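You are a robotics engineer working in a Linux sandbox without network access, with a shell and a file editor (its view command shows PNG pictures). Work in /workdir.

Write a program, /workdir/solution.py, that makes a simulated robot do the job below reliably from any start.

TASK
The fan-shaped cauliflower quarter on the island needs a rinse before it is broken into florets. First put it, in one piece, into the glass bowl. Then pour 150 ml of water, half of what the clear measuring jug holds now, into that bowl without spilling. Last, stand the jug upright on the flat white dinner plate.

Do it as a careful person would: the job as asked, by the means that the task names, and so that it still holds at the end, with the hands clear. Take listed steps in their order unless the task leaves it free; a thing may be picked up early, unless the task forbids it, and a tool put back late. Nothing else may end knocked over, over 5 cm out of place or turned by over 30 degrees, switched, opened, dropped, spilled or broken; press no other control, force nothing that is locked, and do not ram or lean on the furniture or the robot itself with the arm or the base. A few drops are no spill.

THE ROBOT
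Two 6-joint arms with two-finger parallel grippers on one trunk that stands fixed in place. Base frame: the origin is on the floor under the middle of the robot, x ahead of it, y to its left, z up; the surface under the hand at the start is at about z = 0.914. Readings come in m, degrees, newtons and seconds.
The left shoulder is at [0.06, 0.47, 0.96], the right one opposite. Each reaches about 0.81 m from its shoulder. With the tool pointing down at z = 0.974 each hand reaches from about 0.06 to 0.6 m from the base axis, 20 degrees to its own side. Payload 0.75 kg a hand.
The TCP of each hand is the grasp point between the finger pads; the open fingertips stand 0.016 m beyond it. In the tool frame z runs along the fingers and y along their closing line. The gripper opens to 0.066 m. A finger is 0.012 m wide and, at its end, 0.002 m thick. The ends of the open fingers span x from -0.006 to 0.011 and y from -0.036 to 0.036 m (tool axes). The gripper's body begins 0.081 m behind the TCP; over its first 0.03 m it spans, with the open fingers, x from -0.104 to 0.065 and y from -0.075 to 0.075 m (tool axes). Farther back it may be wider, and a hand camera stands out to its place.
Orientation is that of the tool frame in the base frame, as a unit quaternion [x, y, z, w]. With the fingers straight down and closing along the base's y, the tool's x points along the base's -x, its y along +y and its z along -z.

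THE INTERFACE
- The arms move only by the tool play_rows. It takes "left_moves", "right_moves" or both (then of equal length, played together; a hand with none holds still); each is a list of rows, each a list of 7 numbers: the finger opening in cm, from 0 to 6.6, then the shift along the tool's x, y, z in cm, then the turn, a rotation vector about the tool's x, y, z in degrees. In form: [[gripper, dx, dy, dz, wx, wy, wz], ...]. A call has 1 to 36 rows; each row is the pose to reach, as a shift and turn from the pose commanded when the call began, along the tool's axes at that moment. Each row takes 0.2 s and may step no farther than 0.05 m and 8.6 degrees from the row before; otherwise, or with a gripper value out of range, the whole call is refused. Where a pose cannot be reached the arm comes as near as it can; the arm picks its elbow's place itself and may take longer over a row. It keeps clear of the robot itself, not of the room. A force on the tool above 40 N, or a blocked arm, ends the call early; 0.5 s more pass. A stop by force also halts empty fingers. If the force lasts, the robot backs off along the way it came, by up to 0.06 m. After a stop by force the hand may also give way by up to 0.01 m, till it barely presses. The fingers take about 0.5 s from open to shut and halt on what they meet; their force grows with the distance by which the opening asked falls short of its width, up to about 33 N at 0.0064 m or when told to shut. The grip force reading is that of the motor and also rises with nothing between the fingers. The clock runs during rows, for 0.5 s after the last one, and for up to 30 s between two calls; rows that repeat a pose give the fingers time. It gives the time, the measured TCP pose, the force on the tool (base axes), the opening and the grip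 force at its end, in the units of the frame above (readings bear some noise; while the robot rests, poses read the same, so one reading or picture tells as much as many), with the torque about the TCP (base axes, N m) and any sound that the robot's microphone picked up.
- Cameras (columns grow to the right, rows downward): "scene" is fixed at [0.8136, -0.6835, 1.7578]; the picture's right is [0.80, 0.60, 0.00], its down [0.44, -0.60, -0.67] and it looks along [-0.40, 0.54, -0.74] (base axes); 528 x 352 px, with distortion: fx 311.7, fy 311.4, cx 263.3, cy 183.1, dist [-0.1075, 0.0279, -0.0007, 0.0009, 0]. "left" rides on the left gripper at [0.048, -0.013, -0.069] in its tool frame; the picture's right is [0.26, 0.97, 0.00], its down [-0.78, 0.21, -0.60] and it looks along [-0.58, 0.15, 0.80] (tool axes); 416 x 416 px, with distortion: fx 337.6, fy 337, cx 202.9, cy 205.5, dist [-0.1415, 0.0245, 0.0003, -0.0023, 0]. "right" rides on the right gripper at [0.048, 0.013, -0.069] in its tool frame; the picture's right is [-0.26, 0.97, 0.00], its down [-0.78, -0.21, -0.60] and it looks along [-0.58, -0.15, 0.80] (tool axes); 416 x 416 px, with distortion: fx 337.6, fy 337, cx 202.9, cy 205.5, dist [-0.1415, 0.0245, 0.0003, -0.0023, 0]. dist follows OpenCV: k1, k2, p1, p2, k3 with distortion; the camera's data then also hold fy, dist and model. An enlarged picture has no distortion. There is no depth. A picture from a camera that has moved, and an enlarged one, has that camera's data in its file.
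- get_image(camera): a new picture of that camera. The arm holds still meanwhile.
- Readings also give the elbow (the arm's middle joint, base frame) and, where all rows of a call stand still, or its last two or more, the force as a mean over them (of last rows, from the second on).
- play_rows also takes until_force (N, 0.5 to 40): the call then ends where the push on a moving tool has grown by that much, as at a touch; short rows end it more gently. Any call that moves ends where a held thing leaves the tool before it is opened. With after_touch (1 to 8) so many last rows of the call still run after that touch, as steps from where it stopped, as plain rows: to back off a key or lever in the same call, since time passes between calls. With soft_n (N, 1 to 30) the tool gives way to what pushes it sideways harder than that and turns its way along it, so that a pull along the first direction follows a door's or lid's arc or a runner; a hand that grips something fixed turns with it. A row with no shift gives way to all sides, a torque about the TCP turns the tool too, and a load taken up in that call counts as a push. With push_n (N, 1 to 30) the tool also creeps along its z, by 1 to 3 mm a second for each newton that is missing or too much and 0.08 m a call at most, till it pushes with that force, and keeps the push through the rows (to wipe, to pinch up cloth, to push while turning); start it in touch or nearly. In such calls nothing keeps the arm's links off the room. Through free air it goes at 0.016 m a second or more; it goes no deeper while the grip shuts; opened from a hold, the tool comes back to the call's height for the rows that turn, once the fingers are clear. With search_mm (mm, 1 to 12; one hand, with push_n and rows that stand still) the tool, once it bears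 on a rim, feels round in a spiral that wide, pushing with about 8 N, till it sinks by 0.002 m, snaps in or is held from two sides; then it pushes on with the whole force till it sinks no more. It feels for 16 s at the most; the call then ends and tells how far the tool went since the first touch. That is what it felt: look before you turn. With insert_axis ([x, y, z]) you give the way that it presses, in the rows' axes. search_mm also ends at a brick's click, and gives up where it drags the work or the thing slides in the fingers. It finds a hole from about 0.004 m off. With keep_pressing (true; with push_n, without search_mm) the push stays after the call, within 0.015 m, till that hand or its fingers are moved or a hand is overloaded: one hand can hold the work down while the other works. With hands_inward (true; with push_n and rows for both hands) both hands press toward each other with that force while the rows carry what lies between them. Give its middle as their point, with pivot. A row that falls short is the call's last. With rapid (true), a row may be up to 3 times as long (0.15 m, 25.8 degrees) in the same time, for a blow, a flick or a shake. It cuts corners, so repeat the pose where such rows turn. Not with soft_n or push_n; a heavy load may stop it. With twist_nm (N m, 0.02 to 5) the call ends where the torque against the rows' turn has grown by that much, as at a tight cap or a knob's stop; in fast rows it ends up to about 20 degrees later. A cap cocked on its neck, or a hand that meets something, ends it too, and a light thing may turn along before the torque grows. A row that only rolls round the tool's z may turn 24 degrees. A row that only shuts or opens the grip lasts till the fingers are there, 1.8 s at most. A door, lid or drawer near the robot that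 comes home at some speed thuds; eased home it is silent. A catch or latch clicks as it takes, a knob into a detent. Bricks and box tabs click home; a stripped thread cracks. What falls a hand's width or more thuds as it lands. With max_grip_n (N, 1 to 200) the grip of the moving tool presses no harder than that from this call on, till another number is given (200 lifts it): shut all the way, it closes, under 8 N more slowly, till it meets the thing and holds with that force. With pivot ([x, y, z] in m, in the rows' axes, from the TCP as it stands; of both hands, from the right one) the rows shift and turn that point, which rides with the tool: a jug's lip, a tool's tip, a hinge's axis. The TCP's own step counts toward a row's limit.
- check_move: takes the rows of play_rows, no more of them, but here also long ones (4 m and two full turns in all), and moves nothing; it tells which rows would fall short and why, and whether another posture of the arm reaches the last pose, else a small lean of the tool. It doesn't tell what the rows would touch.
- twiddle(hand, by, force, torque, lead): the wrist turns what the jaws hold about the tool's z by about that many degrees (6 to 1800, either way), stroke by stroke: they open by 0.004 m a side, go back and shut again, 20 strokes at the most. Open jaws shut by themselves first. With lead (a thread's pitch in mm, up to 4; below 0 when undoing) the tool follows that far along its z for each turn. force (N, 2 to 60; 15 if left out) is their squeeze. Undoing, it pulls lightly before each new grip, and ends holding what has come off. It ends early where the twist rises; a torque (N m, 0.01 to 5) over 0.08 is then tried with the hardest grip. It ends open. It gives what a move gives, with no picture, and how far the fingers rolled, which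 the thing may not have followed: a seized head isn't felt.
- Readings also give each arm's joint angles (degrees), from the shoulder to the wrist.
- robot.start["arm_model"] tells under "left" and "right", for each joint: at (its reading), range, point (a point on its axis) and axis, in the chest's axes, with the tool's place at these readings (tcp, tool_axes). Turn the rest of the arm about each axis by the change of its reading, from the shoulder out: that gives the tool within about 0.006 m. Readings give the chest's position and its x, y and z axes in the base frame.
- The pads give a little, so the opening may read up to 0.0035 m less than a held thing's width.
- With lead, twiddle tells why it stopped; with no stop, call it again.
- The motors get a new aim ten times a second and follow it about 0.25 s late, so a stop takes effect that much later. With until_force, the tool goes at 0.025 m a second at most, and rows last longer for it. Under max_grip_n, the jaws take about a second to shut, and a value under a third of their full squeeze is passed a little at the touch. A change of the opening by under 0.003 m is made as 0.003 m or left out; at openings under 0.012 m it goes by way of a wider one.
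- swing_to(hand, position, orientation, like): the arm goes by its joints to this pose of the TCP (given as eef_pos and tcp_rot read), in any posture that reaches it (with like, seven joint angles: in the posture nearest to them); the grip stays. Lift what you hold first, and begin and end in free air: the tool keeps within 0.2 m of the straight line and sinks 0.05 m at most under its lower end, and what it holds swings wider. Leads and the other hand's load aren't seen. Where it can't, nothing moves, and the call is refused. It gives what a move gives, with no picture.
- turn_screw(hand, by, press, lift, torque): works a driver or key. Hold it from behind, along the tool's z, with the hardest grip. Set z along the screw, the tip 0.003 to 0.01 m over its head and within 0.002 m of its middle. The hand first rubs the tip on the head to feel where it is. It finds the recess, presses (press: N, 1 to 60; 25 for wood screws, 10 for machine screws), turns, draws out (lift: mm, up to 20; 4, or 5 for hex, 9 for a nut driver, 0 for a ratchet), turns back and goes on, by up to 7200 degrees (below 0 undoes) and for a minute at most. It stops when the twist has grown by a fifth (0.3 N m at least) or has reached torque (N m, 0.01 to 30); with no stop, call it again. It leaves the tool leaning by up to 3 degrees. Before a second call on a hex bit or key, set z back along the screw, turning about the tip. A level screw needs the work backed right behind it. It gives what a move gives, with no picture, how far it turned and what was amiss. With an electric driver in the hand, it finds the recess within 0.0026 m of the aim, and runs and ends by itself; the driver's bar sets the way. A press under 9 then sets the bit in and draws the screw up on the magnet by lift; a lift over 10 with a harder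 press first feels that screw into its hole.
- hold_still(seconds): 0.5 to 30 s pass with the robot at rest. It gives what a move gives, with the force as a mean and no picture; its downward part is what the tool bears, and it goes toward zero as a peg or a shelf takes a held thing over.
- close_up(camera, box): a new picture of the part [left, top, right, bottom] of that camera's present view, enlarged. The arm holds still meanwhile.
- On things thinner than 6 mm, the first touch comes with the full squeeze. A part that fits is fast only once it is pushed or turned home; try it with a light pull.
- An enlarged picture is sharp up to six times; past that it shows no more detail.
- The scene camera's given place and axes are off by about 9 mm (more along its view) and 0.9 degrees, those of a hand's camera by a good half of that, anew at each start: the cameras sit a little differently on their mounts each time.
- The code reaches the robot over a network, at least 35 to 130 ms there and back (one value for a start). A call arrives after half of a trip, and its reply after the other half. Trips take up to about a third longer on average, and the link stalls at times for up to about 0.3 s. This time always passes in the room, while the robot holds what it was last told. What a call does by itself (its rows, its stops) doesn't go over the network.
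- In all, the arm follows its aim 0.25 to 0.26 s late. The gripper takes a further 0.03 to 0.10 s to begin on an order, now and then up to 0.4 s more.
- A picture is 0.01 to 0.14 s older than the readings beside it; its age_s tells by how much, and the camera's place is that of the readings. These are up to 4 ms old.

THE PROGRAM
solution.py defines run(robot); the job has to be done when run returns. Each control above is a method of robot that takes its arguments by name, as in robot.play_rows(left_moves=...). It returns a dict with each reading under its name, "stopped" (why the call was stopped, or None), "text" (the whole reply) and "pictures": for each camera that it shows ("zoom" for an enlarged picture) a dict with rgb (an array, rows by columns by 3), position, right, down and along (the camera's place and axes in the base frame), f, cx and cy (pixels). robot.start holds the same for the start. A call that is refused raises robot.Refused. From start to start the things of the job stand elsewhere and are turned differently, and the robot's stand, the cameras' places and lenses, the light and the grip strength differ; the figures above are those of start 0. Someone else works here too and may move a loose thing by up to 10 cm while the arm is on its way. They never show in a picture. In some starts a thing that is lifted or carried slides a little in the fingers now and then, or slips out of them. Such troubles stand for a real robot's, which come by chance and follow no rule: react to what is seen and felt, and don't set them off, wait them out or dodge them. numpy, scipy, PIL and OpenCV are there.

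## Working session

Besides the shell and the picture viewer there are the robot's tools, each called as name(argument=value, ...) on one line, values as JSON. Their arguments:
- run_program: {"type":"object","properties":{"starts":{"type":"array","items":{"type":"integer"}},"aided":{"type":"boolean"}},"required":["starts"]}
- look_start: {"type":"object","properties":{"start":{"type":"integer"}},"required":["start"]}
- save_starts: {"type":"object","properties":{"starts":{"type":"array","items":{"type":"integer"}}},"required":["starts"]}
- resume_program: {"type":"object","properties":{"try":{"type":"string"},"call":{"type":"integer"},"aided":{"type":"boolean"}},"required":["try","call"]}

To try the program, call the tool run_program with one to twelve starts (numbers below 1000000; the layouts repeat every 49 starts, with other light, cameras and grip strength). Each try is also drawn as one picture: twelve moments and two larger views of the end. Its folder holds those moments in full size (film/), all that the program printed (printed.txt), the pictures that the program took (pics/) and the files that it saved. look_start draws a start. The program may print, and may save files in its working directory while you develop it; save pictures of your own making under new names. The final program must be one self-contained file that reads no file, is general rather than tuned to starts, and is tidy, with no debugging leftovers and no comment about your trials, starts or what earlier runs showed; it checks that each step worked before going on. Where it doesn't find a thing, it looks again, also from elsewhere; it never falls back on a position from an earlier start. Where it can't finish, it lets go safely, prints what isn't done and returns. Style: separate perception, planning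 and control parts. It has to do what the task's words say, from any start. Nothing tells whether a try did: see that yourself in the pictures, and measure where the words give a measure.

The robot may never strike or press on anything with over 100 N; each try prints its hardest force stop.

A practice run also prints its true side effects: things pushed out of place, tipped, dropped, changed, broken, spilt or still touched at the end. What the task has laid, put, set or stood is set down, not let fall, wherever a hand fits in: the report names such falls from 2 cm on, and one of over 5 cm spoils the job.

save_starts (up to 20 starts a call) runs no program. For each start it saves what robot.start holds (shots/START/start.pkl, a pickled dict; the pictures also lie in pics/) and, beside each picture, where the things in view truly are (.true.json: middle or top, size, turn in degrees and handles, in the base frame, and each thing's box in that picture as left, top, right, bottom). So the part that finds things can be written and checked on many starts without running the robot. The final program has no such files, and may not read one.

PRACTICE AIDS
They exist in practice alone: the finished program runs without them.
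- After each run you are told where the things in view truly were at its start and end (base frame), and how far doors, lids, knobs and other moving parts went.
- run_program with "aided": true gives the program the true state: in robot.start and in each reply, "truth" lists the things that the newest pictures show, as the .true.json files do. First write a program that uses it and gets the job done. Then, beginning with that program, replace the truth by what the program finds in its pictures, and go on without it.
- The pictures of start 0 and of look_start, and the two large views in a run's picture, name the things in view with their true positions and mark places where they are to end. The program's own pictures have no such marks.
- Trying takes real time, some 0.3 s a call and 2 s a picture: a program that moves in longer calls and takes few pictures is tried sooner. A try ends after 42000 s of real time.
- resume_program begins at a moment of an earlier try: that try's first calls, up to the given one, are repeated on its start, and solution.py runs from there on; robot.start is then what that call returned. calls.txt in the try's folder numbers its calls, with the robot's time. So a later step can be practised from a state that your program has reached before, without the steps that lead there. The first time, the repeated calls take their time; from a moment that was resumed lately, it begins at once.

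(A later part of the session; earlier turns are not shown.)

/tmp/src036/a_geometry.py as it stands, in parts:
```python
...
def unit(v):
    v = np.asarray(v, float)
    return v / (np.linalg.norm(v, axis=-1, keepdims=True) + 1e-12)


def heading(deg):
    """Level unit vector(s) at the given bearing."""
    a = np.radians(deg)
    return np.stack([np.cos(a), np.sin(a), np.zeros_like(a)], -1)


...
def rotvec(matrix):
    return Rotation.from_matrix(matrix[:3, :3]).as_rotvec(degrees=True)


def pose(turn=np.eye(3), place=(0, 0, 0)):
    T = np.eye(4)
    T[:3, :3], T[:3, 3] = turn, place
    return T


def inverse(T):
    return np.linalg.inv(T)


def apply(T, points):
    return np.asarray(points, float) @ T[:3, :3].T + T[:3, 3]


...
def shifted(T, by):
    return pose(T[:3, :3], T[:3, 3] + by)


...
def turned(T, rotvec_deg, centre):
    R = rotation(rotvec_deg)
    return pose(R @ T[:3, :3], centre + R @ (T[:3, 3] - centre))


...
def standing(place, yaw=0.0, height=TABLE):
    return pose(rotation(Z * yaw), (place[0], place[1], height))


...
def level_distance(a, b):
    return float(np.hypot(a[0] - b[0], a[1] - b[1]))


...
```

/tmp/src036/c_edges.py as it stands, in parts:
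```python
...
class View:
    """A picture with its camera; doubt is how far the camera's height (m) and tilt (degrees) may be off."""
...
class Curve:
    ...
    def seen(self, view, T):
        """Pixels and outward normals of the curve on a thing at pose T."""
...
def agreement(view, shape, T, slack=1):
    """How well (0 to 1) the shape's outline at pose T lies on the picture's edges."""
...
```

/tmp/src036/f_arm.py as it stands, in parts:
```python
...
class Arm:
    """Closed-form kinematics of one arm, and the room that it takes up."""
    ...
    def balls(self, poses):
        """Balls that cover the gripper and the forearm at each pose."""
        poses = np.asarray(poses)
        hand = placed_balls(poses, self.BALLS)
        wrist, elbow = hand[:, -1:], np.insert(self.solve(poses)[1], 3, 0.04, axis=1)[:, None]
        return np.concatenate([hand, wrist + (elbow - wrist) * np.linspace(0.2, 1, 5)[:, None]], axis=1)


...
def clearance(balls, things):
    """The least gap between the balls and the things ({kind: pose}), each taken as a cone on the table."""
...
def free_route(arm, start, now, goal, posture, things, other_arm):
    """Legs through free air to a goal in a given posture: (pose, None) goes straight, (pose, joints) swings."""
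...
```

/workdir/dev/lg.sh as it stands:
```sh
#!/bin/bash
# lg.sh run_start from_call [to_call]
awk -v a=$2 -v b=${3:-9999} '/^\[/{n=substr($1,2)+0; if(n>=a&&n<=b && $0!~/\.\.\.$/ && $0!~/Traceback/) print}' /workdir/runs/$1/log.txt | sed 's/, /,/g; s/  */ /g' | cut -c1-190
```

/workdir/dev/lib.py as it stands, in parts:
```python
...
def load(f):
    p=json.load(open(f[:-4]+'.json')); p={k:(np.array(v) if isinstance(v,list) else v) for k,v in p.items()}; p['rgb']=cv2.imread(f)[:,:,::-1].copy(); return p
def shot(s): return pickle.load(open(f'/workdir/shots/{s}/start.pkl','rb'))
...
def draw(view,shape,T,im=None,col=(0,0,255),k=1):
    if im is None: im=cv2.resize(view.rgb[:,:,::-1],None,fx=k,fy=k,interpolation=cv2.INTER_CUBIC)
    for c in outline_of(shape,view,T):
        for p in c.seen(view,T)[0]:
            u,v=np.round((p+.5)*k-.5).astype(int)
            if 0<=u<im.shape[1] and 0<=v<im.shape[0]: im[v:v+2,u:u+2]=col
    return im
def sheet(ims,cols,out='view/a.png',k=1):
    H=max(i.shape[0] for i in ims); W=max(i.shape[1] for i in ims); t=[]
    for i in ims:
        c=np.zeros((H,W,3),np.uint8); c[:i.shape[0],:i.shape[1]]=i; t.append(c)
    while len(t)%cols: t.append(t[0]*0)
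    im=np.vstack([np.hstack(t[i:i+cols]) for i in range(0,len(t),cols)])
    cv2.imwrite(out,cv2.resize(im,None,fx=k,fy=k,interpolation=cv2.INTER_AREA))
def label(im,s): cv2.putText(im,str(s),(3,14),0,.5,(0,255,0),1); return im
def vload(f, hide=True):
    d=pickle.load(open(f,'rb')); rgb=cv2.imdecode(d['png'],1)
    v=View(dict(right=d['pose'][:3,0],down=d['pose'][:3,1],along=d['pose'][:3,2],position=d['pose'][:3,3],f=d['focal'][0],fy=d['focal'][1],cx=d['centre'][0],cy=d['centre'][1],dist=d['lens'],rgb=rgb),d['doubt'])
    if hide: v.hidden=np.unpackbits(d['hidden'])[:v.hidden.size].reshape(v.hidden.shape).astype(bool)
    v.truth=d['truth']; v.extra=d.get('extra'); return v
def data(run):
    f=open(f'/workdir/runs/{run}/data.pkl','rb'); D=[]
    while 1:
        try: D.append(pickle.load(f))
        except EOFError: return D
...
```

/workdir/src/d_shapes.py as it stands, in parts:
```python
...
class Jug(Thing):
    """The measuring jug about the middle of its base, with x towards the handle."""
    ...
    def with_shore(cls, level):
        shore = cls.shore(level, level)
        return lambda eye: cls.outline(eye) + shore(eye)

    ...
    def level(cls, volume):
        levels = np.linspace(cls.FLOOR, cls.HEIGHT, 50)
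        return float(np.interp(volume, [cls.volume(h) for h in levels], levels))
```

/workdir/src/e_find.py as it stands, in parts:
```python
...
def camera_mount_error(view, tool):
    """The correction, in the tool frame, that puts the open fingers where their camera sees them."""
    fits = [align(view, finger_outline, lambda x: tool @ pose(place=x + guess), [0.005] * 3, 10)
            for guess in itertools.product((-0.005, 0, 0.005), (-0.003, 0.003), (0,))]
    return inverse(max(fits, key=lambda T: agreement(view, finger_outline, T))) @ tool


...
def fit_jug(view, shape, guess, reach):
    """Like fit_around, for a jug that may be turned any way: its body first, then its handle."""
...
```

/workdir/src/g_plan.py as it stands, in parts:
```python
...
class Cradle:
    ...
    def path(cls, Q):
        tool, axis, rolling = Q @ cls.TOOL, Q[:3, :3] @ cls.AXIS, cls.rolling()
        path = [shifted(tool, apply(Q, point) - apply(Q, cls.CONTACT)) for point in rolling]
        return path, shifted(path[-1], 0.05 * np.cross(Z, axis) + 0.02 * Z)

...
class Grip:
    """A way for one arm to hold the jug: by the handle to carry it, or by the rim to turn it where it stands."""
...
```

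```bash
cd /workdir; cat dev/lib.py; sed -n 1,132p src/a_geometry.py | grep -n "^def \|^[A-Z]" ; cat runs/047_start60/printed.txt | head -120
```

```text
import glob, json, pickle, sys
for f in sorted(glob.glob('/workdir/src/[a-y]*.py')): exec(compile(open(f).read(),f,'exec'))
np.set_printoptions(suppress=True,linewidth=170,precision=3)
def load(f):
    p=json.load(open(f[:-4]+'.json')); p={k:(np.array(v) if isinstance(v,list) else v) for k,v in p.items()}; p['rgb']=cv2.imread(f)[:,:,::-1].copy(); return p
def shot(s): return pickle.load(open(f'/workdir/shots/{s}/start.pkl','rb'))
def truth(s): 
    T=json.load(open(f'/workdir/shots/{s%49}/pics/000_scene.true.json'))['things']
    return {k:t for t in T for k in('quarter','bowl','jug','plate') if k in t['name'] and 'white' not in t['name']}
def draw(view,shape,T,im=None,col=(0,0,255),k=1):
    if im is None: im=cv2.resize(view.rgb[:,:,::-1],None,fx=k,fy=k,interpolation=cv2.INTER_CUBIC)
    for c in outline_of(shape,view,T):
        for p in c.seen(view,T)[0]:
            u,v=np.round((p+.5)*k-.5).astype(int)
            if 0<=u<im.shape[1] and 0<=v<im.shape[0]: im[v:v+2,u:u+2]=col
    return im
def sheet(ims,cols,out='view/a.png',k=1):
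    H=max(i.shape[0] for i in ims); W=max(i.shape[1] for i in ims); t=[]
    for i in ims:
        c=np.zeros((H,W,3),np.uint8); c[:i.shape[0],:i.shape[1]]=i; t.append(c)
    while len(t)%cols: t.append(t[0]*0)
    im=np.vstack([np.hstack(t[i:i+cols]) for i in range(0,len(t),cols)])
    cv2.imwrite(out,cv2.resize(im,None,fx=k,fy=k,interpolation=cv2.INTER_AREA))
def label(im,s): cv2.putText(im,str(s),(3,14),0,.5,(0,255,0),1); return im
def vload(f, hide=True):
    d=pickle.load(open(f,'rb')); rgb=cv2.imdecode(d['png'],1)
    v=View(dict(right=d['pose'][:3,0],down=d['pose'][:3,1],along=d['pose'][:3,2],position=d['pose'][:3,3],f=d['focal'][0],fy=d['focal'][1],cx=d['centre'][0],cy=d['centre'][1],dist=d['lens'],rgb=rgb),d['doubt'])
    if hide: v.hidden=np.unpackbits(d['hidden'])[:v.hidden.size].reshape(v.hidden.shape).astype(bool)
    v.truth=d['truth']; v.extra=d.get('extra'); return v
def data(run):
    f=open(f'/workdir/runs/{run}/data.pkl','rb'); D=[]
    while 1:
        try: D.append(pickle.load(f))
        except EOFError: return D
def jac(arm,q):
    Ts=arm.tool_poses(np.vstack([q,q+np.eye(6)*.01]))
    return np.array([np.r_[(T-Ts[0])[:3,3],np.radians(rotvec(T@inverse(Ts[0])))] for T in Ts[1:]]).T/np.radians(.01)
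16:X, Y, Z = np.eye(3)
17:TABLE = 0.914
18:PORTION = 150.0
21:def unit(v):
26:def heading(deg):
32:def bearing(v):
36:def wrap(deg):
40:def rotation(rotvec_deg):
44:def rotvec(matrix):
48:def pose(turn=np.eye(3), place=(0, 0, 0)):
54:def inverse(T):
58:def apply(T, points):
62:def frame(z_axis, y_axis, place):
69:def aimed(towards, pitch, place):
75:def shifted(T, by):
79:def backed(T, distance):
84:def turned(T, rotvec_deg, centre):
89:def spins(T, angles):
93:def upright_turn(T):
98:def standing(place, yaw=0.0, height=TABLE):
102:def yaw_of(T):
106:def tilt_of(T):
110:def gap(A, B):
115:def level_distance(a, b):
119:def between(A, B, step, turn):
128:def through(poses, step, turn):
Setback: the fingers do not hold the handle well.
Setback: the fingers do not hold the handle well.
Setback: the fingers do not hold the handle well.
Setback: the fingers do not hold the handle well.
Setback: the left camera has no clear view.
Setback: the left camera has no clear view.
Setback: the left camera has no clear view.
Setback: the left camera has no clear view.
Setback: the left camera has no clear view.
False
[388] <run_path>.Setback: the left camera has no clear view
```

```bash
cd /workdir; dev/lg.sh 047_start60 0 330 | grep -v "^\[[0-9]*\] fit\|> " | cut -c1-170 | head -150
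```

```text
[9] survey ok t=0 ([0.355,-0.164,0.986],86.0,0,0.914)
[9] done ok t=0 False ([0.355,-0.164,0.986],86.0,0,0.914)
[13] water 302 goal 152
[14] water 302 goal 152
[14] plan right handle 165 [0.249,0.091,0.966] yaw 165 tilt 0.0 h 0.07
[18] inspect err [-12,-18] -1 from [-71,-24,-174] 42 ([0.355,-0.164,0.986],86.0,0,0.914)
[18] plan right handle 165 [0.229,0.076,0.966] yaw 165 tilt 0.0 h 0.07
[22] close_in ok t=23 w=0.0659 g=0.0 err=[0,1,-1] F=12 q=[83.0,16.0,102.0,-59.0,74.0,116.0] ([0.355,-0.164,0.986],86.0,0,0.914)
[27] width 0.0099 at [353,-106,969] ([0.355,-0.169,0.986],86.0,0,0.914)
[32] width 0.0097 at [359,-109,968] ([0.355,-0.171,0.987],85.0,0,0.914)
[36] width 0.0097 at [365,-109,967] ([0.359,-0.171,0.987],85.0,0,0.914)
[39] width 0.0097 at [370,-110,967] ([0.365,-0.172,0.987],84.0,0,0.914)
[42] width 0.0097 at [377,-110,968] ([0.372,-0.172,0.987],83.0,0,0.914)
[45] width 0.0097 at [382,-112,969] ([0.377,-0.173,0.987],83.0,0,0.914)
[45] take SETBACK the fingers do not hold the handle well
[45] step SETBACK the fingers do not hold the handle well
[48] let_go SETBACK the right hand has no free way
[50] recover ok t=65 True ([0.377,-0.173,0.986],83.0,0,0.914)
[50] done ok t=65 False ([0.377,-0.173,0.986],83.0,0,0.914)
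[54] water 301 goal 152
[55] water 300 goal 151
[55] plan right handle 165 [0.229,0.076,0.966] yaw 165 tilt 0.0 h 0.07
[60] inspect err [-3,-22] -1 from [-40,-44,-191] 40 ([0.377,-0.173,0.986],83.0,0,0.914)
[60] plan right handle 165 [0.237,0.072,0.966] yaw 165 tilt 0.0 h 0.07
[64] close_in ok t=79 w=0.0657 g=0.0 err=[1,0,0] F=15 q=[77.0,15.0,99.0,-56.0,73.0,112.0] ([0.377,-0.173,0.986],83.0,0,0.914)
[69] width 0.0099 at [379,-112,970] ([0.377,-0.175,0.986],83.0,0,0.914)
[73] width 0.0097 at [386,-114,972] ([0.377,-0.176,0.986],83.0,0,0.914)
[76] width 0.0097 at [390,-116,971] ([0.38,-0.178,0.987],82.0,0,0.914)
[79] width 0.0097 at [397,-117,971] ([0.387,-0.179,0.987],82.0,0,0.914)
[82] width 0.0097 at [404,-117,969] ([0.394,-0.179,0.987],81.0,0,0.914)
[85] width 0.0097 at [410,-118,970] ([0.399,-0.18,0.986],80.0,0,0.914)
[85] take SETBACK the fingers do not hold the handle well
[85] step SETBACK the fingers do not hold the handle well
[88] let_go SETBACK the right hand has no free way
[90] recover ok t=120 True ([0.399,-0.18,0.986],80.0,0,0.914)
[90] done ok t=120 False ([0.399,-0.18,0.986],80.0,0,0.914)
[94] water 299 goal 151
[95] water 299 goal 150
[95] plan right rim None [0.395,-0.212,0.914] yaw -12 tilt 0.0 h 0.0
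[100] inspect err [-1,-2] -2 from [16,100,-124] 34 ([0.399,-0.18,0.986],80.0,0,0.914)
[100] plan right rim None [0.395,-0.194,0.914] yaw -12 tilt 0.0 h 0.0
[104] close_in ok t=135 w=0.0657 g=0.0 err=[-1,-2,-3] F=13 q=[12.0,-10.0,106.0,43.0,58.0,-60.0] ([0.399,-0.18,0.986],80.0,0,0.914)
[109] width 0.0046 at [456,-219,1063] ([0.403,-0.177,0.987],77.0,0,0.914)
[109] take ok t=145 w=0.0046 g=13.4 err=[-2,0,-3] F=6 q=[19.0,0.0,102.0,44.0,50.0,-59.0] ([0.403,-0.177,0.987],77.0,0,0.914)
[109] plan right rim None [0.405,-0.193,0.914] yaw -12 tilt 0.0 h 0.0
[115] let_go ok t=163 ([0.42,-0.209,0.986],-19.0,0,0.914)
[115] turn ok t=163 ([0.42,-0.209,0.986],-19.0,0,0.914)
[115] step ok t=163 ([0.42,-0.209,0.986],-19.0,0,0.914)
[115] done ok t=163 False ([0.42,-0.209,0.986],-19.0,0,0.914)
[119] water 299 goal 150
[120] water 299 goal 150
[120] plan right handle 300 [0.541,-0.155,0.966] yaw -60 tilt 0.0 h 0.07
[124] inspect err [2,5] 1 from [-64,60,-191] 50 ([0.42,-0.209,0.986],-19.0,0,0.914)
[124] plan right handle 300 [0.537,-0.134,0.966] yaw -60 tilt 0.0 h 0.07
[128] close_in ok t=176 w=0.0659 g=0.1 err=[-1,0,-1] F=13 q=[-1.0,11.0,114.0,76.0,62.0,-114.0] ([0.42,-0.209,0.986],-19.0,0,0.914)
[133] width 0.0103 at [521,-244,1002] ([0.433,-0.209,0.987],-12.0,0,0.914)
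[137] width 0.0097 at [524,-240,1002] ([0.435,-0.208,0.987],-12.0,0,0.914)
[141] width 0.0099 at [526,-233,1002] ([0.437,-0.202,0.987],-11.0,0,0.914)
[144] width 0.0099 at [528,-227,1003] ([0.438,-0.196,0.987],-11.0,0,0.914)
[147] width 0.0101 at [530,-222,1001] ([0.441,-0.19,0.987],-11.0,0,0.914)
[151] width 0.0101 at [530,-216,1002] ([0.441,-0.185,0.986],-10.0,0,0.914)
[151] take SETBACK the fingers do not hold the handle well
[151] step SETBACK the fingers do not hold the handle well
[154] let_go SETBACK the right hand has no free way
[156] recover ok t=218 True ([0.441,-0.185,0.986],-10.0,0,0.914)
[156] done ok t=218 False ([0.441,-0.185,0.986],-10.0,0,0.914)
[160] water 298 goal 149
[161] water 297 goal 149
[161] plan right handle 300 [0.537,-0.134,0.966] yaw -60 tilt 0.0 h 0.07
[167] inspect err [2,5] 0 from [-72,80,-172] 49 ([0.441,-0.185,0.986],-10.0,0,0.914)
[167] plan right handle 300 [0.538,-0.133,0.966] yaw -60 tilt 0.0 h 0.07
[171] close_in ok t=235 w=0.0659 g=0.0 err=[0,2,1] F=15 q=[3.0,20.0,99.0,73.0,68.0,-109.0] ([0.441,-0.185,0.986],-10.0,0,0.914)
[175] width 0.0099 at [545,-206,1004] ([0.455,-0.179,0.986],0.0,0,0.914)
[178] width 0.0101 at [546,-201,1005] ([0.456,-0.179,0.986],0.0,0,0.914)
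[182] width 0.0103 at [547,-194,1006] ([0.457,-0.174,0.987],0.0,0,0.914)
[185] width 0.0105 at [547,-188,1005] ([0.457,-0.168,0.987],0.0,0,0.914)
[188] width 0.0103 at [548,-182,1005] ([0.458,-0.162,0.987],1.0,0,0.914)
[191] width 0.0105 at [549,-177,1004] ([0.459,-0.156,0.987],1.0,0,0.914)
[191] take SETBACK the fingers do not hold the handle well
[191] step SETBACK the fingers do not hold the handle well
[196] let_go ok t=277 ([0.459,-0.156,0.986],0.0,0,0.914)
[198] recover ok t=279 True ([0.459,-0.156,0.986],0.0,0,0.914)
[198] done ok t=279 False ([0.459,-0.156,0.986],0.0,0,0.914)
[202] water 294 goal 149
[203] water 293 goal 149
[203] plan right rim None [0.448,-0.153,0.914] yaw -73 tilt 0.0 h 0.0
[215] inspect err [-4,6] 2 from [65,43,-283] 25 ([0.459,-0.156,0.986],0.0,0,0.914)
[215] plan right rim None [0.443,-0.15,0.914] yaw -73 tilt 0.0 h 0.0
[219] close_in ok t=300 w=0.0659 g=0.0 err=[-3,2,0] F=15 q=[24.0,-8.0,102.0,26.0,44.0,-29.0] ([0.459,-0.156,0.986],0.0,0,0.914)
[223] width 0.0092 at [509,-182,1051] ([0.469,-0.154,0.987],-7.0,0,0.914)
[223] take ok t=310 w=0.0092 g=15.1 err=[-1,3,2] F=12 q=[26.0,8.0,95.0,34.0,36.0,-35.0] ([0.469,-0.154,0.987],-7.0,0,0.914)
[223] plan right rim None [0.466,-0.145,0.914] yaw -73 tilt 0.0 h 0.0
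[229] let_go ok t=327 ([0.464,-0.162,0.986],-94.0,0,0.914)
[229] turn ok t=327 ([0.464,-0.162,0.986],-94.0,0,0.914)
[229] step ok t=327 ([0.464,-0.162,0.986],-94.0,0,0.914)
[229] done ok t=327 False ([0.464,-0.162,0.986],-94.0,0,0.914)
[233] water 296 goal 149
[234] water 297 goal 149
[234] plan right handle 300 [0.561,-0.129,0.966] yaw -60 tilt 0.0 h 0.07
[238] inspect err [-3,0] 0 from [-67,79,-165] 43 ([0.464,-0.162,0.986],-94.0,0,0.914)
[238] plan right handle 300 [0.531,-0.141,0.966] yaw -60 tilt 0.0 h 0.07
[243] close_in ok t=342 w=0.0659 g=0.1 err=[-1,1,-1] F=13 q=[58.0,-5.0,130.0,-73.0,49.0,114.0] ([0.464,-0.162,0.986],-94.0,0,0.914)
[247] width 0.0101 at [460,-269,972] ([0.466,-0.171,0.987],-90.0,0,0.914)
[250] width 0.009 at [467,-271,972] ([0.467,-0.173,0.987],-91.0,0,0.914)
[254] width 0.0101 at [455,-270,972] ([0.467,-0.172,0.987],-91.0,0,0.914)
[254] take ok t=360 w=0.0101 g=22.9 err=[0,0,1] F=3 q=[42.0,1.0,125.0,-81.0,37.0,115.0] ([0.467,-0.172,0.987],-91.0,0,0.914)
[257] lift ok t=365 w=0.0105 g=23.0 err=[-1,1,-1] F=2 q=[41.0,-6.0,119.0,-65.0,38.0,97.0] ([0.468,-0.173,1.046],-91.0,5,0.966)
[258] plan right handle 285 [0.487,-0.177,0.966] yaw -75 tilt 0.0 h 0.07
[261] carry ok t=371 w=0.0105 g=23.3 err=[1,-1,0] F=3 q=[26.0,-1.0,116.0,-36.0,11.0,51.0] ([0.493,-0.177,1.023],-71.0,8,0.938)
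[265] level 265s 0.56 0.75 303 ml
[269] level 269s 0.57 0.76 302 ml
[269] water 302 goal 149
[269] REL 0.57 slid 8 err [-6,2,-3] z seen/fk [-21,14] yaw 5 tilt 7.2/8 chg [-2.2,-6.2,8.5] shift [11,17] w 0.0105
[269] left 302 goal 149 next 65.0
[274] still ([0.497,-0.06,1.139],-67.0,62,1.029)
[275] tilt ok t=402 w=0.0101 g=22.9 err=[0,0,0] F=2 q=[20.0,10.0,101.0,40.0,17.0,-27.0] ([0.532,-0.152,1.037],-60.0,4,0.959)
[279] level 279s 0.56 0.88 240 ml
[283] level 283s 0.55 0.87 241 ml
[283] water 241 goal 149
[283] REL 0.55 slid 5 err [17,8,4] z seen/fk [-10,0] yaw -15 tilt 4.5/4 chg [-4.0,0.2,-11.1] shift [-21,-7] w 0.0101
[283] left 241 goal 149 next 69.0
[287] still ([0.479,-0.062,1.147],-67.0,65,1.037)
[289] tilt ok t=434 w=0.0099 g=22.9 err=[3,-2,2] F=10 q=[20.0,7.0,105.0,45.0,14.0,-32.0] ([0.518,-0.158,1.038],-61.0,4,0.959)
[293] level 293s 0.55 0.85 192 ml
[297] level 297s 0.56 0.84 196 ml
[297] water 194 goal 149
[297] REL 0.56 slid 3 err [16,6,4] z seen/fk [-10,3] yaw -15 tilt 3.4/3 chg [-4.3,0.8,-10.5] shift [1,1] w 0.0099
[297] left 194 goal 149 next 71.2
[301] still ([0.478,-0.059,1.15],-67.0,66,1.042)
[303] tilt ok t=467 w=0.0097 g=22.8 err=[1,-1,1] F=4 q=[21.0,7.0,105.0,42.0,14.0,-30.0] ([0.518,-0.157,1.035],-61.0,4,0.955)
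[307] level 307s 0.56 0.84 163 ml
[311] level 311s 0.58 0.86 169 ml
[311] water 166 goal 149
[311] REL 0.58 slid 3 err [-5,-5,3] z seen/fk [-8,3] yaw 3 tilt 4.5/4 chg [-4.1,2.7,6.9] shift [21,12] w 0.0097
[311] left 166 goal 149 next 72.1
[316] still ([0.496,-0.049,1.145],-66.0,68,1.037)
[320] tilt ok t=518 w=0.0097 g=23.7 err=[1,1,9] F=12 q=[21.0,10.0,99.0,40.0,16.0,-27.0] ([0.535,-0.144,1.043],-61.0,4,0.963)
[324] level 324s 0.63 0.83 139 ml
[328] level 328s 0.58 0.82 141 ml
[328] water 140 goal 149
[328] REL 0.58 slid 6 err [19,6,0] z seen/fk [-13,3] yaw -15 tilt 4.0/4 chg [-4.4,2.0,-11.5] shift [-24,-12] w 0.0097
[329] plan right handle None [0.366,-0.485,0.922] yaw -60 tilt 0.0 h 0.07
```

```bash
cd /workdir; for s in 55 57 58 60 63 50; do echo == $s; awk '/close_in ok/{if(l)print l; l=$1" "$9} /width/{l=l" "$3*1000} /plan .* (rim|handle)/{k=$4} /take ok/{l=l" OK "k} END{print l}' runs/047_start$s/log.txt; done; git -C /workdir log --oneline 2>/dev/null | head -3; grep -n "Feeling" -A22 dev/src036/g_plan.py | head -50
```

```text
== 55
[22] -2] 9.2 8.4 9.8 OK handle
[61] -1] 6.2 9.8 OK handle
[176] 3] 9.2 6.8 9.8 OK handle
== 57
[22] -3] 3.9 OK rim
[49] 1] 9.5 8.7 9.8 OK handle
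[88] -1] 8.4 9.8 OK handle
[208] -1] 8.4 9.5 OK handle
[243] 0] 7.3 9.8 OK handle
== 58
[22] -2] 9.8 8.4 10.1 OK handle
[67] -1] 9.5 8.4 9.8 OK handle
[172] 1] 8.7 10.1 OK handle
== 60
[22] -1] 9.9 9.7 9.7 9.7 9.7 9.7
[64] 0] 9.9 9.7 9.7 9.7 9.7 9.7
[104] -3] 4.6 OK rim
[128] -1] 10.3 9.7 9.9 9.9 10.1 10.1
[171] 1] 9.9 10.1 10.3 10.5 10.3 10.5
[219] 0] 9.2 OK rim
[243] -1] 10.1 9 10.1 OK handle
== 63
[23] 0] 7.5 OK rim
[46] -1] 9 9.9 OK handle
[95] -3] 4.6 OK rim
[117] -1] 4.1 OK rim
[143] -1] 6.7 9.9 OK handle
[229] -2] 9.6 9 9.6 OK handle
== 50
[25] 0] 6.1 OK rim
[52] -2] 9.6 9 9.6 OK handle
[116] -2] 3.5 OK rim
[137] -2] 9.6 8.4 9.9 OK handle
[243] 0] 9.6 9.6 8.7 9.6 OK handle
152:class Feeling:
153-    """How much deeper than was seen the handle lies, from how far the fingers shut on it at several depths."""
154-
155-    # Behind their pads the fingers are hollow: their opening, by how far they reach beyond the best hold.
156-    BEYOND = (-0.024, -0.016, -0.01, 0.008, 0.012, 0.016)
157-    WIDTHS = (0.0, 0.0083, 0.0097, 0.0097, 0.0088, 0.0066)
158-    DEPTHS = np.arange(-0.03, 0.03, 0.001)
159-
160-    def __init__(self):
161-        self.misfit = (self.DEPTHS / 0.008) ** 2
162-
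163-    def note(self, depth, width):
164-        self.misfit += np.minimum(((np.interp(depth - self.DEPTHS, self.BEYOND, self.WIDTHS) - width) / 0.0006) ** 2, 25)
165-
166-    def estimate(self):
167-        """The depth and its doubt."""
168-        weights = np.exp(-self.misfit / 2)
169-        depth = np.average(self.DEPTHS, weights=weights)
170-        return depth, np.sqrt(np.average((self.DEPTHS - depth) ** 2, weights=weights))
171-
172-    def most_telling(self):
173-        return self.estimate()[0] + 0.013
174-
```

```bash
cd /workdir; ls runs/047_start60/pics | head -8; cat > /tmp/m.py <<'E'
exec(open('dev/lib.py').read())
ims=[]
for s in (60,55,57,63):
  for side,y in (('left',.47),('right',-.47)):
    f=f'runs/047_start{s}/pics/000_{side}.png'
    p=load(f); v=View(p)
    # tool pose from camera nominal
    d=data(f'047_start{s}')
    st=shot(0); tool0=pose(Rotation.from_quat(st[side+'_tcp_rot']).as_matrix(), st[side+'_eef_pos']); v0=View(st['pictures'][side])
    tool=v.pose@inverse(v0.pose)@tool0
    E=camera_mount_error(v,tool); T=tool@inverse(E)
    print(s,side,(E[:3,3]*1000).round(1),round(agreement(v,finger_outline,T),2))
    ims.append(label(draw(v,finger_outline,T),f'{s} {side}'))
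sheet(ims,4)
E
python3 /tmp/m.py
```

```text
000_left.json
000_left.png
000_right.json
000_right.png
000_scene.json
000_scene.png
001_scene.json
001_scene.png
60 left [ 0.9 -4.7 10.1] 0.69
60 right [-4.1 -1.2  0.6] 0.76
55 left [-5.2 -5.9  7. ] 0.61
55 right [-6.5 -1.5 -1.4] 0.78
57 left [ 5.7 -2.8 -6.7] 0.8
57 right [-2.2 -0.7 -4.7] 0.91
63 left [-7.3 -2.   4.4] 0.8
63 right [ 5.7  0.1 -5.5] 0.84
```

View /workdir/view/a.png

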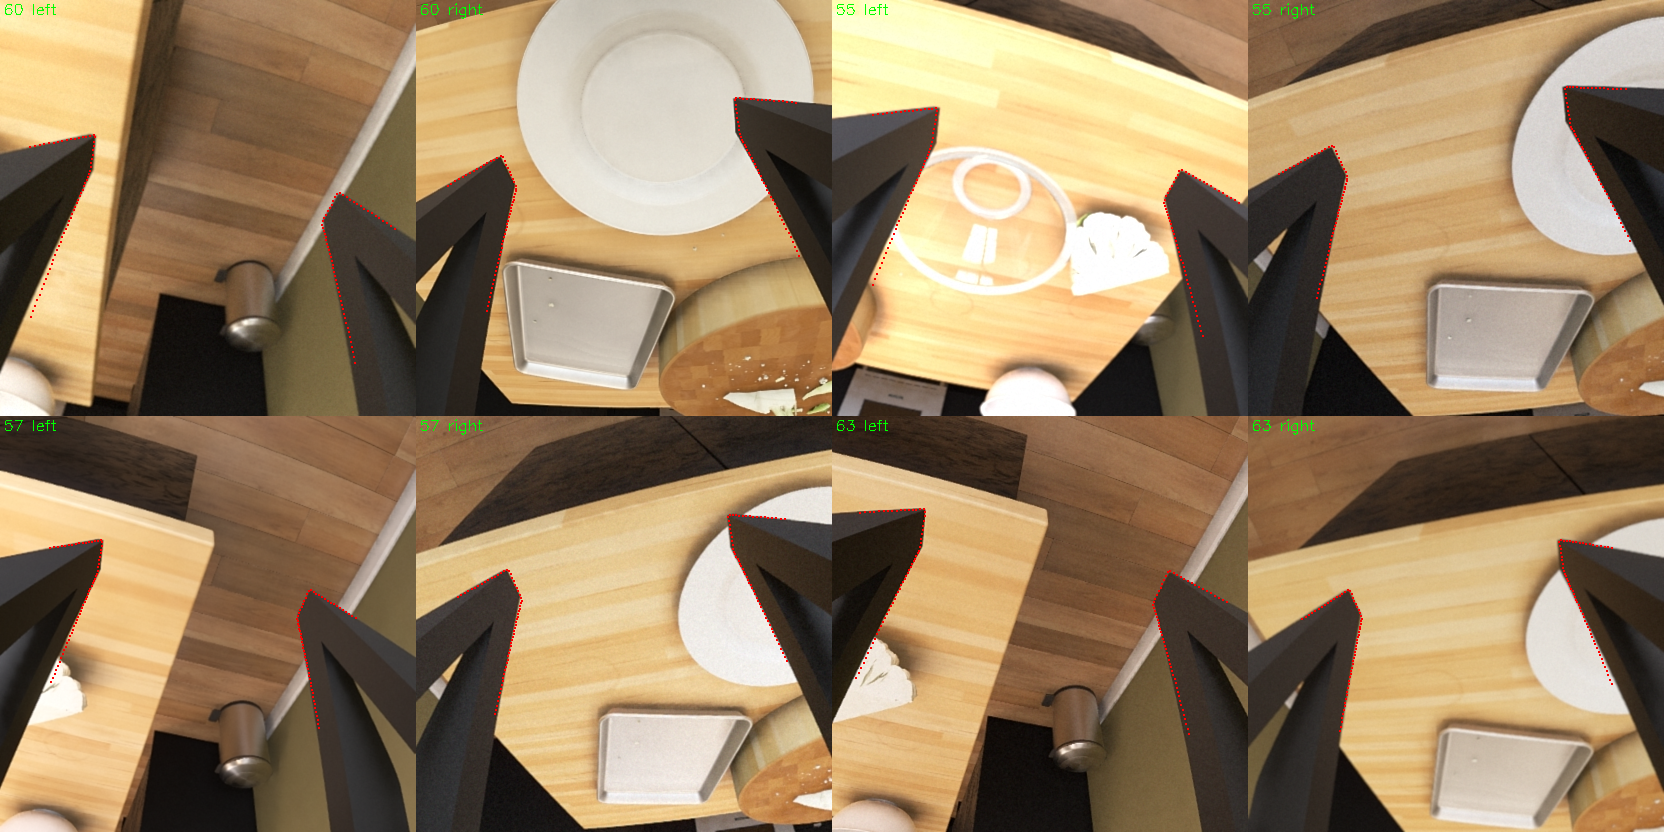

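```bash
cd /workdir; cat > /tmp/m.py <<'E'
exec(open('dev/lib.py').read())
import re,os
rows=[]
for run in sorted(glob.glob('runs/047_*')+glob.glob('runs/036_*')):
    log=open(run+'/log.txt').read().split('\n'); D={d['n']:d for d in data(run[5:])}
    kind=None
    for i,l in enumerate(log):
        m=re.match(r'\[(\d+)\] plan (\w+) (\w+)',l)
        if m: side,kind=m[2],m[3]
        m=re.match(r'\[(\d+)\] close_in ok',l)
        if m:
            n=int(m[1]); fs=sorted(glob.glob(f'{run}/f{n:03d}{side[0]}_*.pkl'))
            if not fs: continue
            name,g,(sc,seen)=pickle.load(open(fs[-1],'rb')); v=vload(f'{run}/v{n:03d}{side[0]}.pkl')
            tcp=v.extra[side][0]
            j0=[t for t in v.truth if 'jug' in t['name']][0]
            ws=[]; 
            for l2 in log[i+1:]:
                if 'take' in l2: break
                m2=re.match(r'\[(\d+)\]\s+width ([\d.]+) at (\[.*?\]) \((\[.*?\]), ([-\d.]+)',l2)
                if m2: ws.append((float(m2[2])*1000,np.array(eval(m2[3])),np.array(eval(m2[4])),float(m2[5])))
            if not ws or kind!='handle': continue
            H=lambda c,y: np.array(c)+heading(y)*.0845
            push=H(ws[0][2],ws[0][3])-H(j0['centre'],j0['yaw'])
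            place=Grip.ON_HANDLE
            known=standing(seen[:3,3],j0['yaw']); skew=rotvec(known@inverse(seen))
            corr=apply(turned(seen,skew,tcp[:3,3]),place)-apply(seen,place)
            fw=unit(tcp[:3,2]*(1,1,0)); lf=np.cross(Z,fw)
            out=np.sign(lf@heading(j0['yaw']))
            print(run[5:],n,side[0],f'{sc:.2f} out{out:+.0f} skew',skew.round(1),'corr f/l/z',(np.array([fw@corr,lf@corr,corr[2]])*1000).round(1),'push f/l',(np.array([fw@push,lf@push])*1000).round(1),[round(w[0],1) for w in ws])
            rows.append((lf@corr,lf@push))
r=np.array(rows)*1000; print(np.corrcoef(r.T)[0,1],r.std(0),np.sqrt(((r[:,0]+r[:,1])**2).mean()),np.sqrt((r[:,1]**2).mean()))
E
python3 /tmp/m.py
```

```text
047_start50 52 r 0.56 out+1 skew [-2.6 -7.1  6.1] corr f/l/z [2.9 6.3 6.7] push f/l [ 0.  -2.8] [9.6, 9.0, 9.6]
047_start50 137 l 0.55 out-1 skew [ 2.3 -0.7 -2.9] corr f/l/z [-0.2 -3.9 -0.9] push f/l [0.4 1.4] [9.6, 8.4, 9.9]
047_start50 243 r 0.55 out+1 skew [-3.8 -3.5  2.6] corr f/l/z [ 1.9  2.5 -4.9] push f/l [-1.9 -5.1] [9.6, 9.6, 8.7, 9.6]
047_start55 22 r 0.53 out+1 skew [-1.9 -2.1  0.9] corr f/l/z [ 0.4  1.3 -2.4] push f/l [ 0.7 -2.1] [9.2, 8.4, 9.8]
047_start55 61 l 0.61 out-1 skew [ 0.8  0.  -1. ] corr f/l/z [-0.1 -1.5 -1.1] push f/l [-1.1 -3. ] [6.2, 9.8]
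047_start55 176 r 0.52 out+1 skew [-3.  -2.1  1.2] corr f/l/z [ 0.4  1.5 -3.4] push f/l [-0.1 -1. ] [9.2, 6.8, 9.8]
047_start57 49 r 0.62 out+1 skew [ 0.5 -1.3  3.1] corr f/l/z [1.  4.1 2. ] push f/l [-0.3 -2.2] [9.5, 8.7, 9.8]
047_start57 88 l 0.55 out-1 skew [ 1.8  4.7 -2. ] corr f/l/z [-0.4 -2.9 -3.5] push f/l [1.7 0.8] [8.4, 9.8]
047_start57 208 r 0.57 out+1 skew [-0.9 -1.9 -1.6] corr f/l/z [ 0.  -2.2 -1.5] push f/l [0.1 2. ] [8.4, 9.5]
047_start57 243 r 0.56 out+1 skew [-2.1 -3.7  3.5] corr f/l/z [ 0.7  5.2 -2.4] push f/l [1.5 0.2] [7.3, 9.8]
047_start58 22 r 0.49 out+1 skew [ 1.  -1.6  0.3] corr f/l/z [-0.   0.4  1.2] push f/l [1.6 3.1] [9.8, 8.4, 10.1]
047_start58 67 l 0.55 out-1 skew [-1.   0.8  0.2] corr f/l/z [-0.   0.3  0.4] push f/l [0.6 3.1] [9.5, 8.4, 9.8]
047_start58 172 r 0.55 out+1 skew [ 1.1 -1.6  1.3] corr f/l/z [-0.1  1.8  0.1] push f/l [0.5 0.9] [8.7, 10.1]
047_start60 22 r 0.59 out+1 skew [-4.8 -3.5  1.6] corr f/l/z [1.  1.4 6.2] push f/l [ 0.6 -5. ] [9.9, 9.7, 9.7, 9.7, 9.7, 9.7]
047_start60 64 r 0.60 out+1 skew [-5.9 -3.5  3. ] corr f/l/z [1.7 1.7 5.6] push f/l [ 0.3 -2. ] [9.9, 9.7, 9.7, 9.7, 9.7, 9.7]
047_start60 128 r 0.48 out-1 skew [-5.6 -4.4  4.2] corr f/l/z [ 2.2  6.1 -2.6] push f/l [ 14.3 -11.9] [10.3, 9.7, 9.9, 9.9, 10.1, 10.1]
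047_start60 171 r 0.48 out-1 skew [-5.8 -4.5  4.9] corr f/l/z [ 2.3  6.5 -4.1] push f/l [ 22.9 -11.6] [9.9, 10.1, 10.3, 10.5, 10.3, 10.5]
047_start60 243 r 0.55 out-1 skew [-6.1 -3.2  5.6] corr f/l/z [2.7 7.1 7.3] push f/l [ 8.4 -8.8] [10.1, 9.0, 10.1]
047_start63 46 l 0.58 out-1 skew [-1.3  1.2  1.5] corr f/l/z [-0.2  1.8  0.1] push f/l [-0.6 -0.8] [9.0, 9.9]
047_start63 143 l 0.66 out-1 skew [ 0.9  0.3 -1. ] corr f/l/z [ 0.1 -1.2 -0.9] push f/l [ 0.9 -1.8] [6.7, 9.9]
047_start63 229 r 0.52 out+1 skew [-4.4 -4.5  4.6] corr f/l/z [ 2.6  5.4 -2.9] push f/l [ 1.8 -7.1] [9.6, 9.0, 9.6]
-0.6972589712961289 [3.199 4.252] 3.1097473282610504 4.959520789997261
```

```bash
cd /workdir; dev/lg.sh 047_start60 329 362 | cut -c1-170 | head -50; ls runs/047_start60/o3[3-5]*
```

```text
[329] fit 329s Plate 0.75 [0.366,-0.485,0.91] yaw 0 tilt 0.1 d [-1,0,-4] [-0.0,0.1,0.3]
[329] plan right handle None [0.366,-0.485,0.922] yaw -60 tilt 0.0 h 0.07
[333] carry ok t=538 w=0.0099 g=23.1 err=[1,0,1] F=1 q=[-43.0,-7.0,119.0,62.0,71.0,-85.0] ([0.373,-0.485,1.045],-57.0,10,0.958)
[334] > ([0.373,-0.485,1.037],-57.0,10,0.95) err [1,-1,0]
[335] fit 335s Plate 0.73 [0.367,-0.485,0.908] yaw 0 tilt 0.2 d [1,0,-6] [0.2,0.2,0.2]
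[336] fit 336s Plate 0.73 [0.368,-0.485,0.908] yaw 0 tilt 0.3 d [0,0,-6] [0.2,0.2,0.2]
[337] level 337s 0.64 0.68 118 ml
[337] REL 0.64 slid 19 err [-8,-1,0] z seen/fk [-19,7] yaw 0 tilt 7.8/10 chg [-6.4,4.4,3.2] shift [22,10] w 0.0099
[338] > ([0.395,-0.473,1.048],-57.0,8,0.968) err [-1,1,5]
[339] > ([0.396,-0.474,1.046],-57.0,8,0.966) err [1,0,2]
[340] > ([0.395,-0.473,1.043],-57.0,8,0.962) err [0,1,-1]
[341] > ([0.393,-0.475,1.042],-57.0,8,0.96) err [-2,0,-3]
[342] > ([0.395,-0.473,0.998],-56.0,7,0.916) err [1,0,2]
[343] > ([0.389,-0.477,0.993],-54.0,1,0.92) err [0,-2,5]
[344] > ([0.39,-0.477,0.993],-54.0,0,0.92) err [0,-2,4]
[345] > ([0.39,-0.477,0.993],-54.0,0,0.92) err [-2,-1,-1]
[346] > ([0.39,-0.477,0.993],-54.0,0,0.92) err [-2,-1,-1]
[347] > ([0.39,-0.477,0.993],-54.0,0,0.92) err [0,-2,-1]
[348] let_go ok t=560 ([0.39,-0.477,0.993],-54.0,0,0.92)
[348] set_down ok t=560 ([0.39,-0.477,0.993],-54.0,0,0.92)
[348] step ok t=560 ([0.39,-0.477,0.993],-54.0,0,0.92)
[349] fit 349s Jug 0.41 [0.398,-0.473,0.909] yaw -55 tilt 2.0 d [9,2,-5] [0.6,-1.9,5.2]
[351] fit 351s Jug 0.34 [0.215,-0.241,0.901] yaw 101 tilt 1.2 d [10,14,-13] [-1.6,-0.2,161.5]
[352] fit 352s Jug 0.39 [0.215,-0.089,0.897] yaw -100 tilt 0.7 d [10,1,-17] [-0.2,-0.6,-39.9]
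[353] fit 353s Jug 0.26 [0.176,0.232,0.921] yaw -63 tilt 0.6 d [-24,-13,7] [0.1,-0.6,-2.7]
[353] done SETBACK the left camera has no clear view
[355] recover ok t=566 True ([0.39,-0.477,0.993],-54.0,0,0.92)
[356] fit 356s Jug 0.47 [0.387,-0.476,0.939] yaw -51 tilt 2.6 d [-2,-1,25] [0.5,-2.6,8.6]
[358] fit 358s Jug 0.40 [0.212,-0.272,0.911] yaw 99 tilt 2.7 d [7,-12,-3] [3.7,-1.0,158.9]
[359] fit 359s Jug 0.31 [0.656,-0.546,0.896] yaw 25 tilt 1.9 d [26,34,-18] [2.1,-0.5,84.6]
[360] fit 360s Jug 0.31 [0.65,-0.544,0.91] yaw 11 tilt 0.3 d [0,-9,-4] [0.3,-0.0,70.5]
[360] done SETBACK the left camera has no clear view
[362] recover ok t=572 True ([0.39,-0.477,0.993],-54.0,0,0.92)
runs/047_start60/o335s.jpg
runs/047_start60/o336s.jpg
runs/047_start60/o337s.jpg
runs/047_start60/o349s.jpg
runs/047_start60/o351s.jpg
runs/047_start60/o352s.jpg
runs/047_start60/o353s.jpg
runs/047_start60/o356s.jpg
runs/047_start60/o358s.jpg
runs/047_start60/o359s.jpg
```

```bash
cd /workdir; cat > /tmp/m.py <<'E'
exec(open('dev/lib.py').read())
import re,os
for run in sorted(glob.glob('runs/047_*')+glob.glob('runs/036_*')):
    out=[]
    for f in sorted(glob.glob(run+'/f*s_*.pkl')):
        r=pickle.load(open(f,'rb'))
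        if r[0]!='fit_jug': continue
        v=vload(run+'/v'+os.path.basename(f)[1:5]+'.pkl')
        j=[t for t in v.truth if 'jug' in t['name']]
        if not j or j[0]['foot_top_z'][0]<.917: continue
        g=r[1]; near=level_distance(g[:3,3],j[0]['centre'])<.06
        lv=Jug.level(150)
        a=fit_jug(v,Jug.with_shore(lv),g,.035); b=fit_jug(v,Jug.with_shore(lv),shifted(g,Z*.006),.035)
        out.append(f"{'T' if near else 'f'} {r[2][0]:.2f}/{a[0]:.2f}/{b[0]:.2f}")
        if len(out)>4: break
    print(run[5:],*out,sep=' | ',flush=True)
E
python3 /tmp/m.py; grep -n "^def agreement" -A22 src/c_edges.py
```

```text
036_start50 | T 0.67/0.68/0.68
036_start51 | T 0.70/0.76/0.76
036_start52 | T 0.62/0.67/0.67
036_start53 | T 0.62/0.69/0.69
036_start54 | T 0.68/0.69/0.70
036_start55 | T 0.67/0.67/0.67
036_start56 | T 0.64/0.68/0.68
036_start57
036_start58
036_start59 | T 0.56/0.66/0.66
036_start60
036_start63
047_start50 | T 0.66/0.69/0.68 | T 0.66/0.67/0.67
047_start55 | T 0.68/0.71/0.70 | T 0.68/0.71/0.70
047_start57 | T 0.59/0.66/0.66 | T 0.60/0.66/0.66
047_start58 | T 0.64/0.69/0.68 | T 0.63/0.67/0.68
047_start60 | T 0.41/0.48/0.48 | f 0.34/0.41/0.40 | f 0.39/0.46/0.45 | f 0.26/0.31/0.31 | T 0.47/0.49/0.50
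047_start63 | T 0.57/0.66/0.66 | T 0.57/0.66/0.66
174:def agreement(view, shape, T, slack=1):
175-    """How well (0 to 1) the shape's outline at pose T lies on the picture's edges."""
176-    total = count = 0
177-    for curve in outline_of(shape, view, T):
178-        pixels, normals = curve.seen(view, T)
179-        total += view.edge_profiles(pixels, normals, curve.kind, slack).max(axis=1).sum()
180-        count += np.where(view.shows(pixels), 1.0, 0.3).sum()
181-    return total / max(count, 1)
182-
183-
184-def align(view, shape, placed, spread, widest):
185-    """Pull an outline onto the picture's edges, searching ever more narrowly from widest pixels down.
186-
187-    placed(x) is the thing's pose for the unknowns x, expected at 0 with the given spread.
188-    """
189-    spread = np.asarray(spread, float)
190-    x = np.zeros(len(spread))
191-    for width in (w for w in (12, 10, 8, 6, 4, 3, 2, 1.5, 1, 1) if w <= widest):
192-        T = placed(x * spread)
193-        nudged = [placed((x + 0.01 * e) * spread) for e in np.eye(len(x))]
194-        offsets = np.arange(-int(3 * width), int(3 * width) + 1)
195-        slopes, profiles = [], []
196-        for curve in outline_of(shape, view, T):
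```

```bash
cd /workdir; python3 - <<'E'
exec(open('dev/lib.py').read())
sheet([cv2.imread(f'runs/047_start60/o{n}s.jpg') for n in (349,352,356,265,279,324)],3)
E
```

```text
(no output)
```

View /workdir/view/a.png

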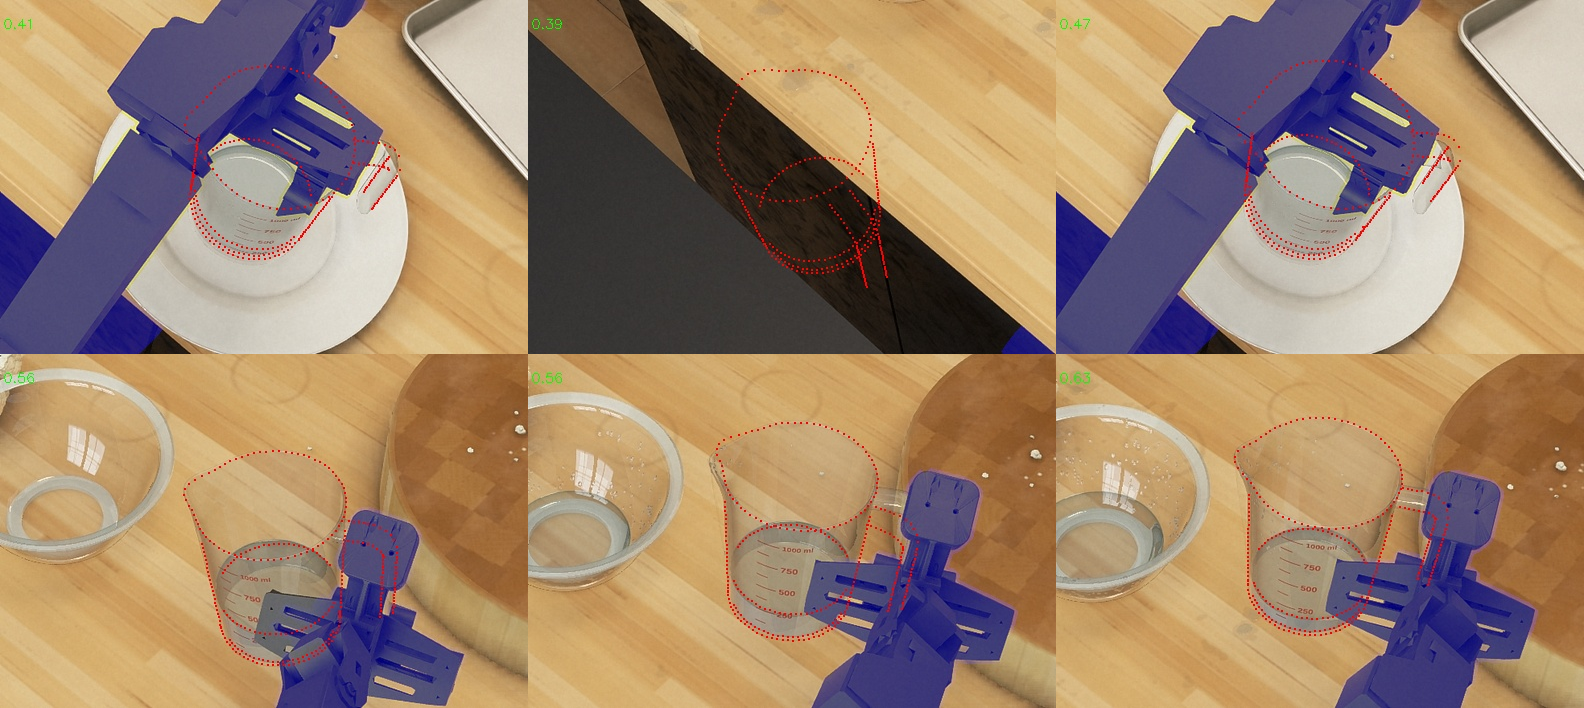

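```bash
cd /workdir; cat > /tmp/m.py <<'E'
exec(open('dev/lib.py').read())
D={d['n']:d for d in data('047_start60')}
st=shot(11)
arm,oth=Arm('right',st),Arm('left',st)
home=pose(Rotation.from_quat(st['right_tcp_rot']).as_matrix(), st['right_eef_pos']); hq=np.delete(st['right_joint angles'],2)
oh=pose(Rotation.from_quat(st['left_tcp_rot']).as_matrix(), st['left_eef_pos'])
for n in (48,88,154):
    d=D[n]; th={}
    for t in d['truth']:
        for k,K in (('jug',Jug),('bowl',Bowl),('plate',Plate)):
            if k in t['name'] and 'white' not in t['name'] and K not in th: th[K]=standing(np.array(t['centre']))
    print(n,d['q'],d['pose'][:3,3],{k.__name__:T[:2,3] for k,T in th.items()},clearance(arm.balls([d['pose']]),th))
    for j in range(1):
        r=free_route(arm,d['pose'],d['q'],home,hq,th,oth.balls([oh])[0]); print(r and [(T[:3,3],q) for T,q in r])
print(arm.low,arm.high)
E
python3 /tmp/m.py; dev/lg.sh 047_start60 1 9; sed -n 44,52p runs/047_start60/calls.txt | cut -c1-150
```

```text
48 [ 78.   15.  106.  -62.   68.4 119.2] [ 0.305 -0.102  0.967] {'Bowl': array([0.459, 0.065]), 'Jug': array([ 0.377, -0.173]), 'Plate': array([ 0.382, -0.465])} 0.019076354450284137
[(array([ 0.27 , -0.156,  1.127]), None), (array([ 0.301, -0.47 ,  1.158]), array([ -0.1, -19.2,  90.7,   0.1, 108.9,   0.1]))]
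88 [ 74.   17.2 102.2 -61.4  69.3 117.7] [ 0.334 -0.107  0.969] {'Bowl': array([0.459, 0.065]), 'Jug': array([ 0.399, -0.18 ]), 'Plate': array([ 0.382, -0.465])} 0.016195561089840986
[(array([ 0.296, -0.158,  1.129]), None), (array([ 0.301, -0.47 ,  1.158]), array([ -0.1, -19.2,  90.7,   0.1, 108.9,   0.1]))]
154 [   1.4   14.7  104.6   74.4   62.4 -104.7] [ 0.508 -0.288  1.002] {'Bowl': array([0.459, 0.065]), 'Jug': array([ 0.441, -0.185]), 'Plate': array([ 0.382, -0.465])} 0.032120163751465175
[(array([ 0.434, -0.318,  1.042]), None), (array([ 0.301, -0.47 ,  1.158]), array([ -0.1, -19.2,  90.7,   0.1, 108.9,   0.1]))]
[-175. -104.    2. -175. -105. -175.] [175.  70. 178. 175. 126. 175.]
[2] fit 002s Bowl 0.71 [0.462,0.063,0.908] yaw 1 tilt 0.2 d [2,-2,-6] [-0.2,-0.1,0.6]
[4] fit 004s Plate 0.66 [0.39,-0.466,0.907] yaw 1 tilt 0.3 d [0,-1,-7] [-0.1,0.3,0.5]
[6] fit 006s Quarter 0.57 [0.496,0.234,0.949] yaw 1 tilt 0.4 d [0,-2,-3] [-0.3,0.2,1.4]
[8] fit 008s Jug 0.65 [0.364,-0.175,0.899] yaw 85 tilt 0.4 d [4,5,-15] [-0.2,-0.4,84.9]
[9] fit 009s Block 0.91 [0.802,-0.299,0.912] yaw 0 tilt 0.1 d [2,1,-2] [-0.0,0.1,0.1]
[9] survey ok t=0 ([0.355,-0.164,0.986],86.0,0,0.914)
[9] done ok t=0 False ([0.355,-0.164,0.986],86.0,0,0.914)
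44 55.2 s play_rows
45 57.6 s play_rows
46 59.4 s play_rows
47 61.8 s play_rows
48 63.0 s play_rows
49 64.0 s play_rows
50 65.0 s play_rows
51 65.1 s close_up
52 65.5 s close_up
```

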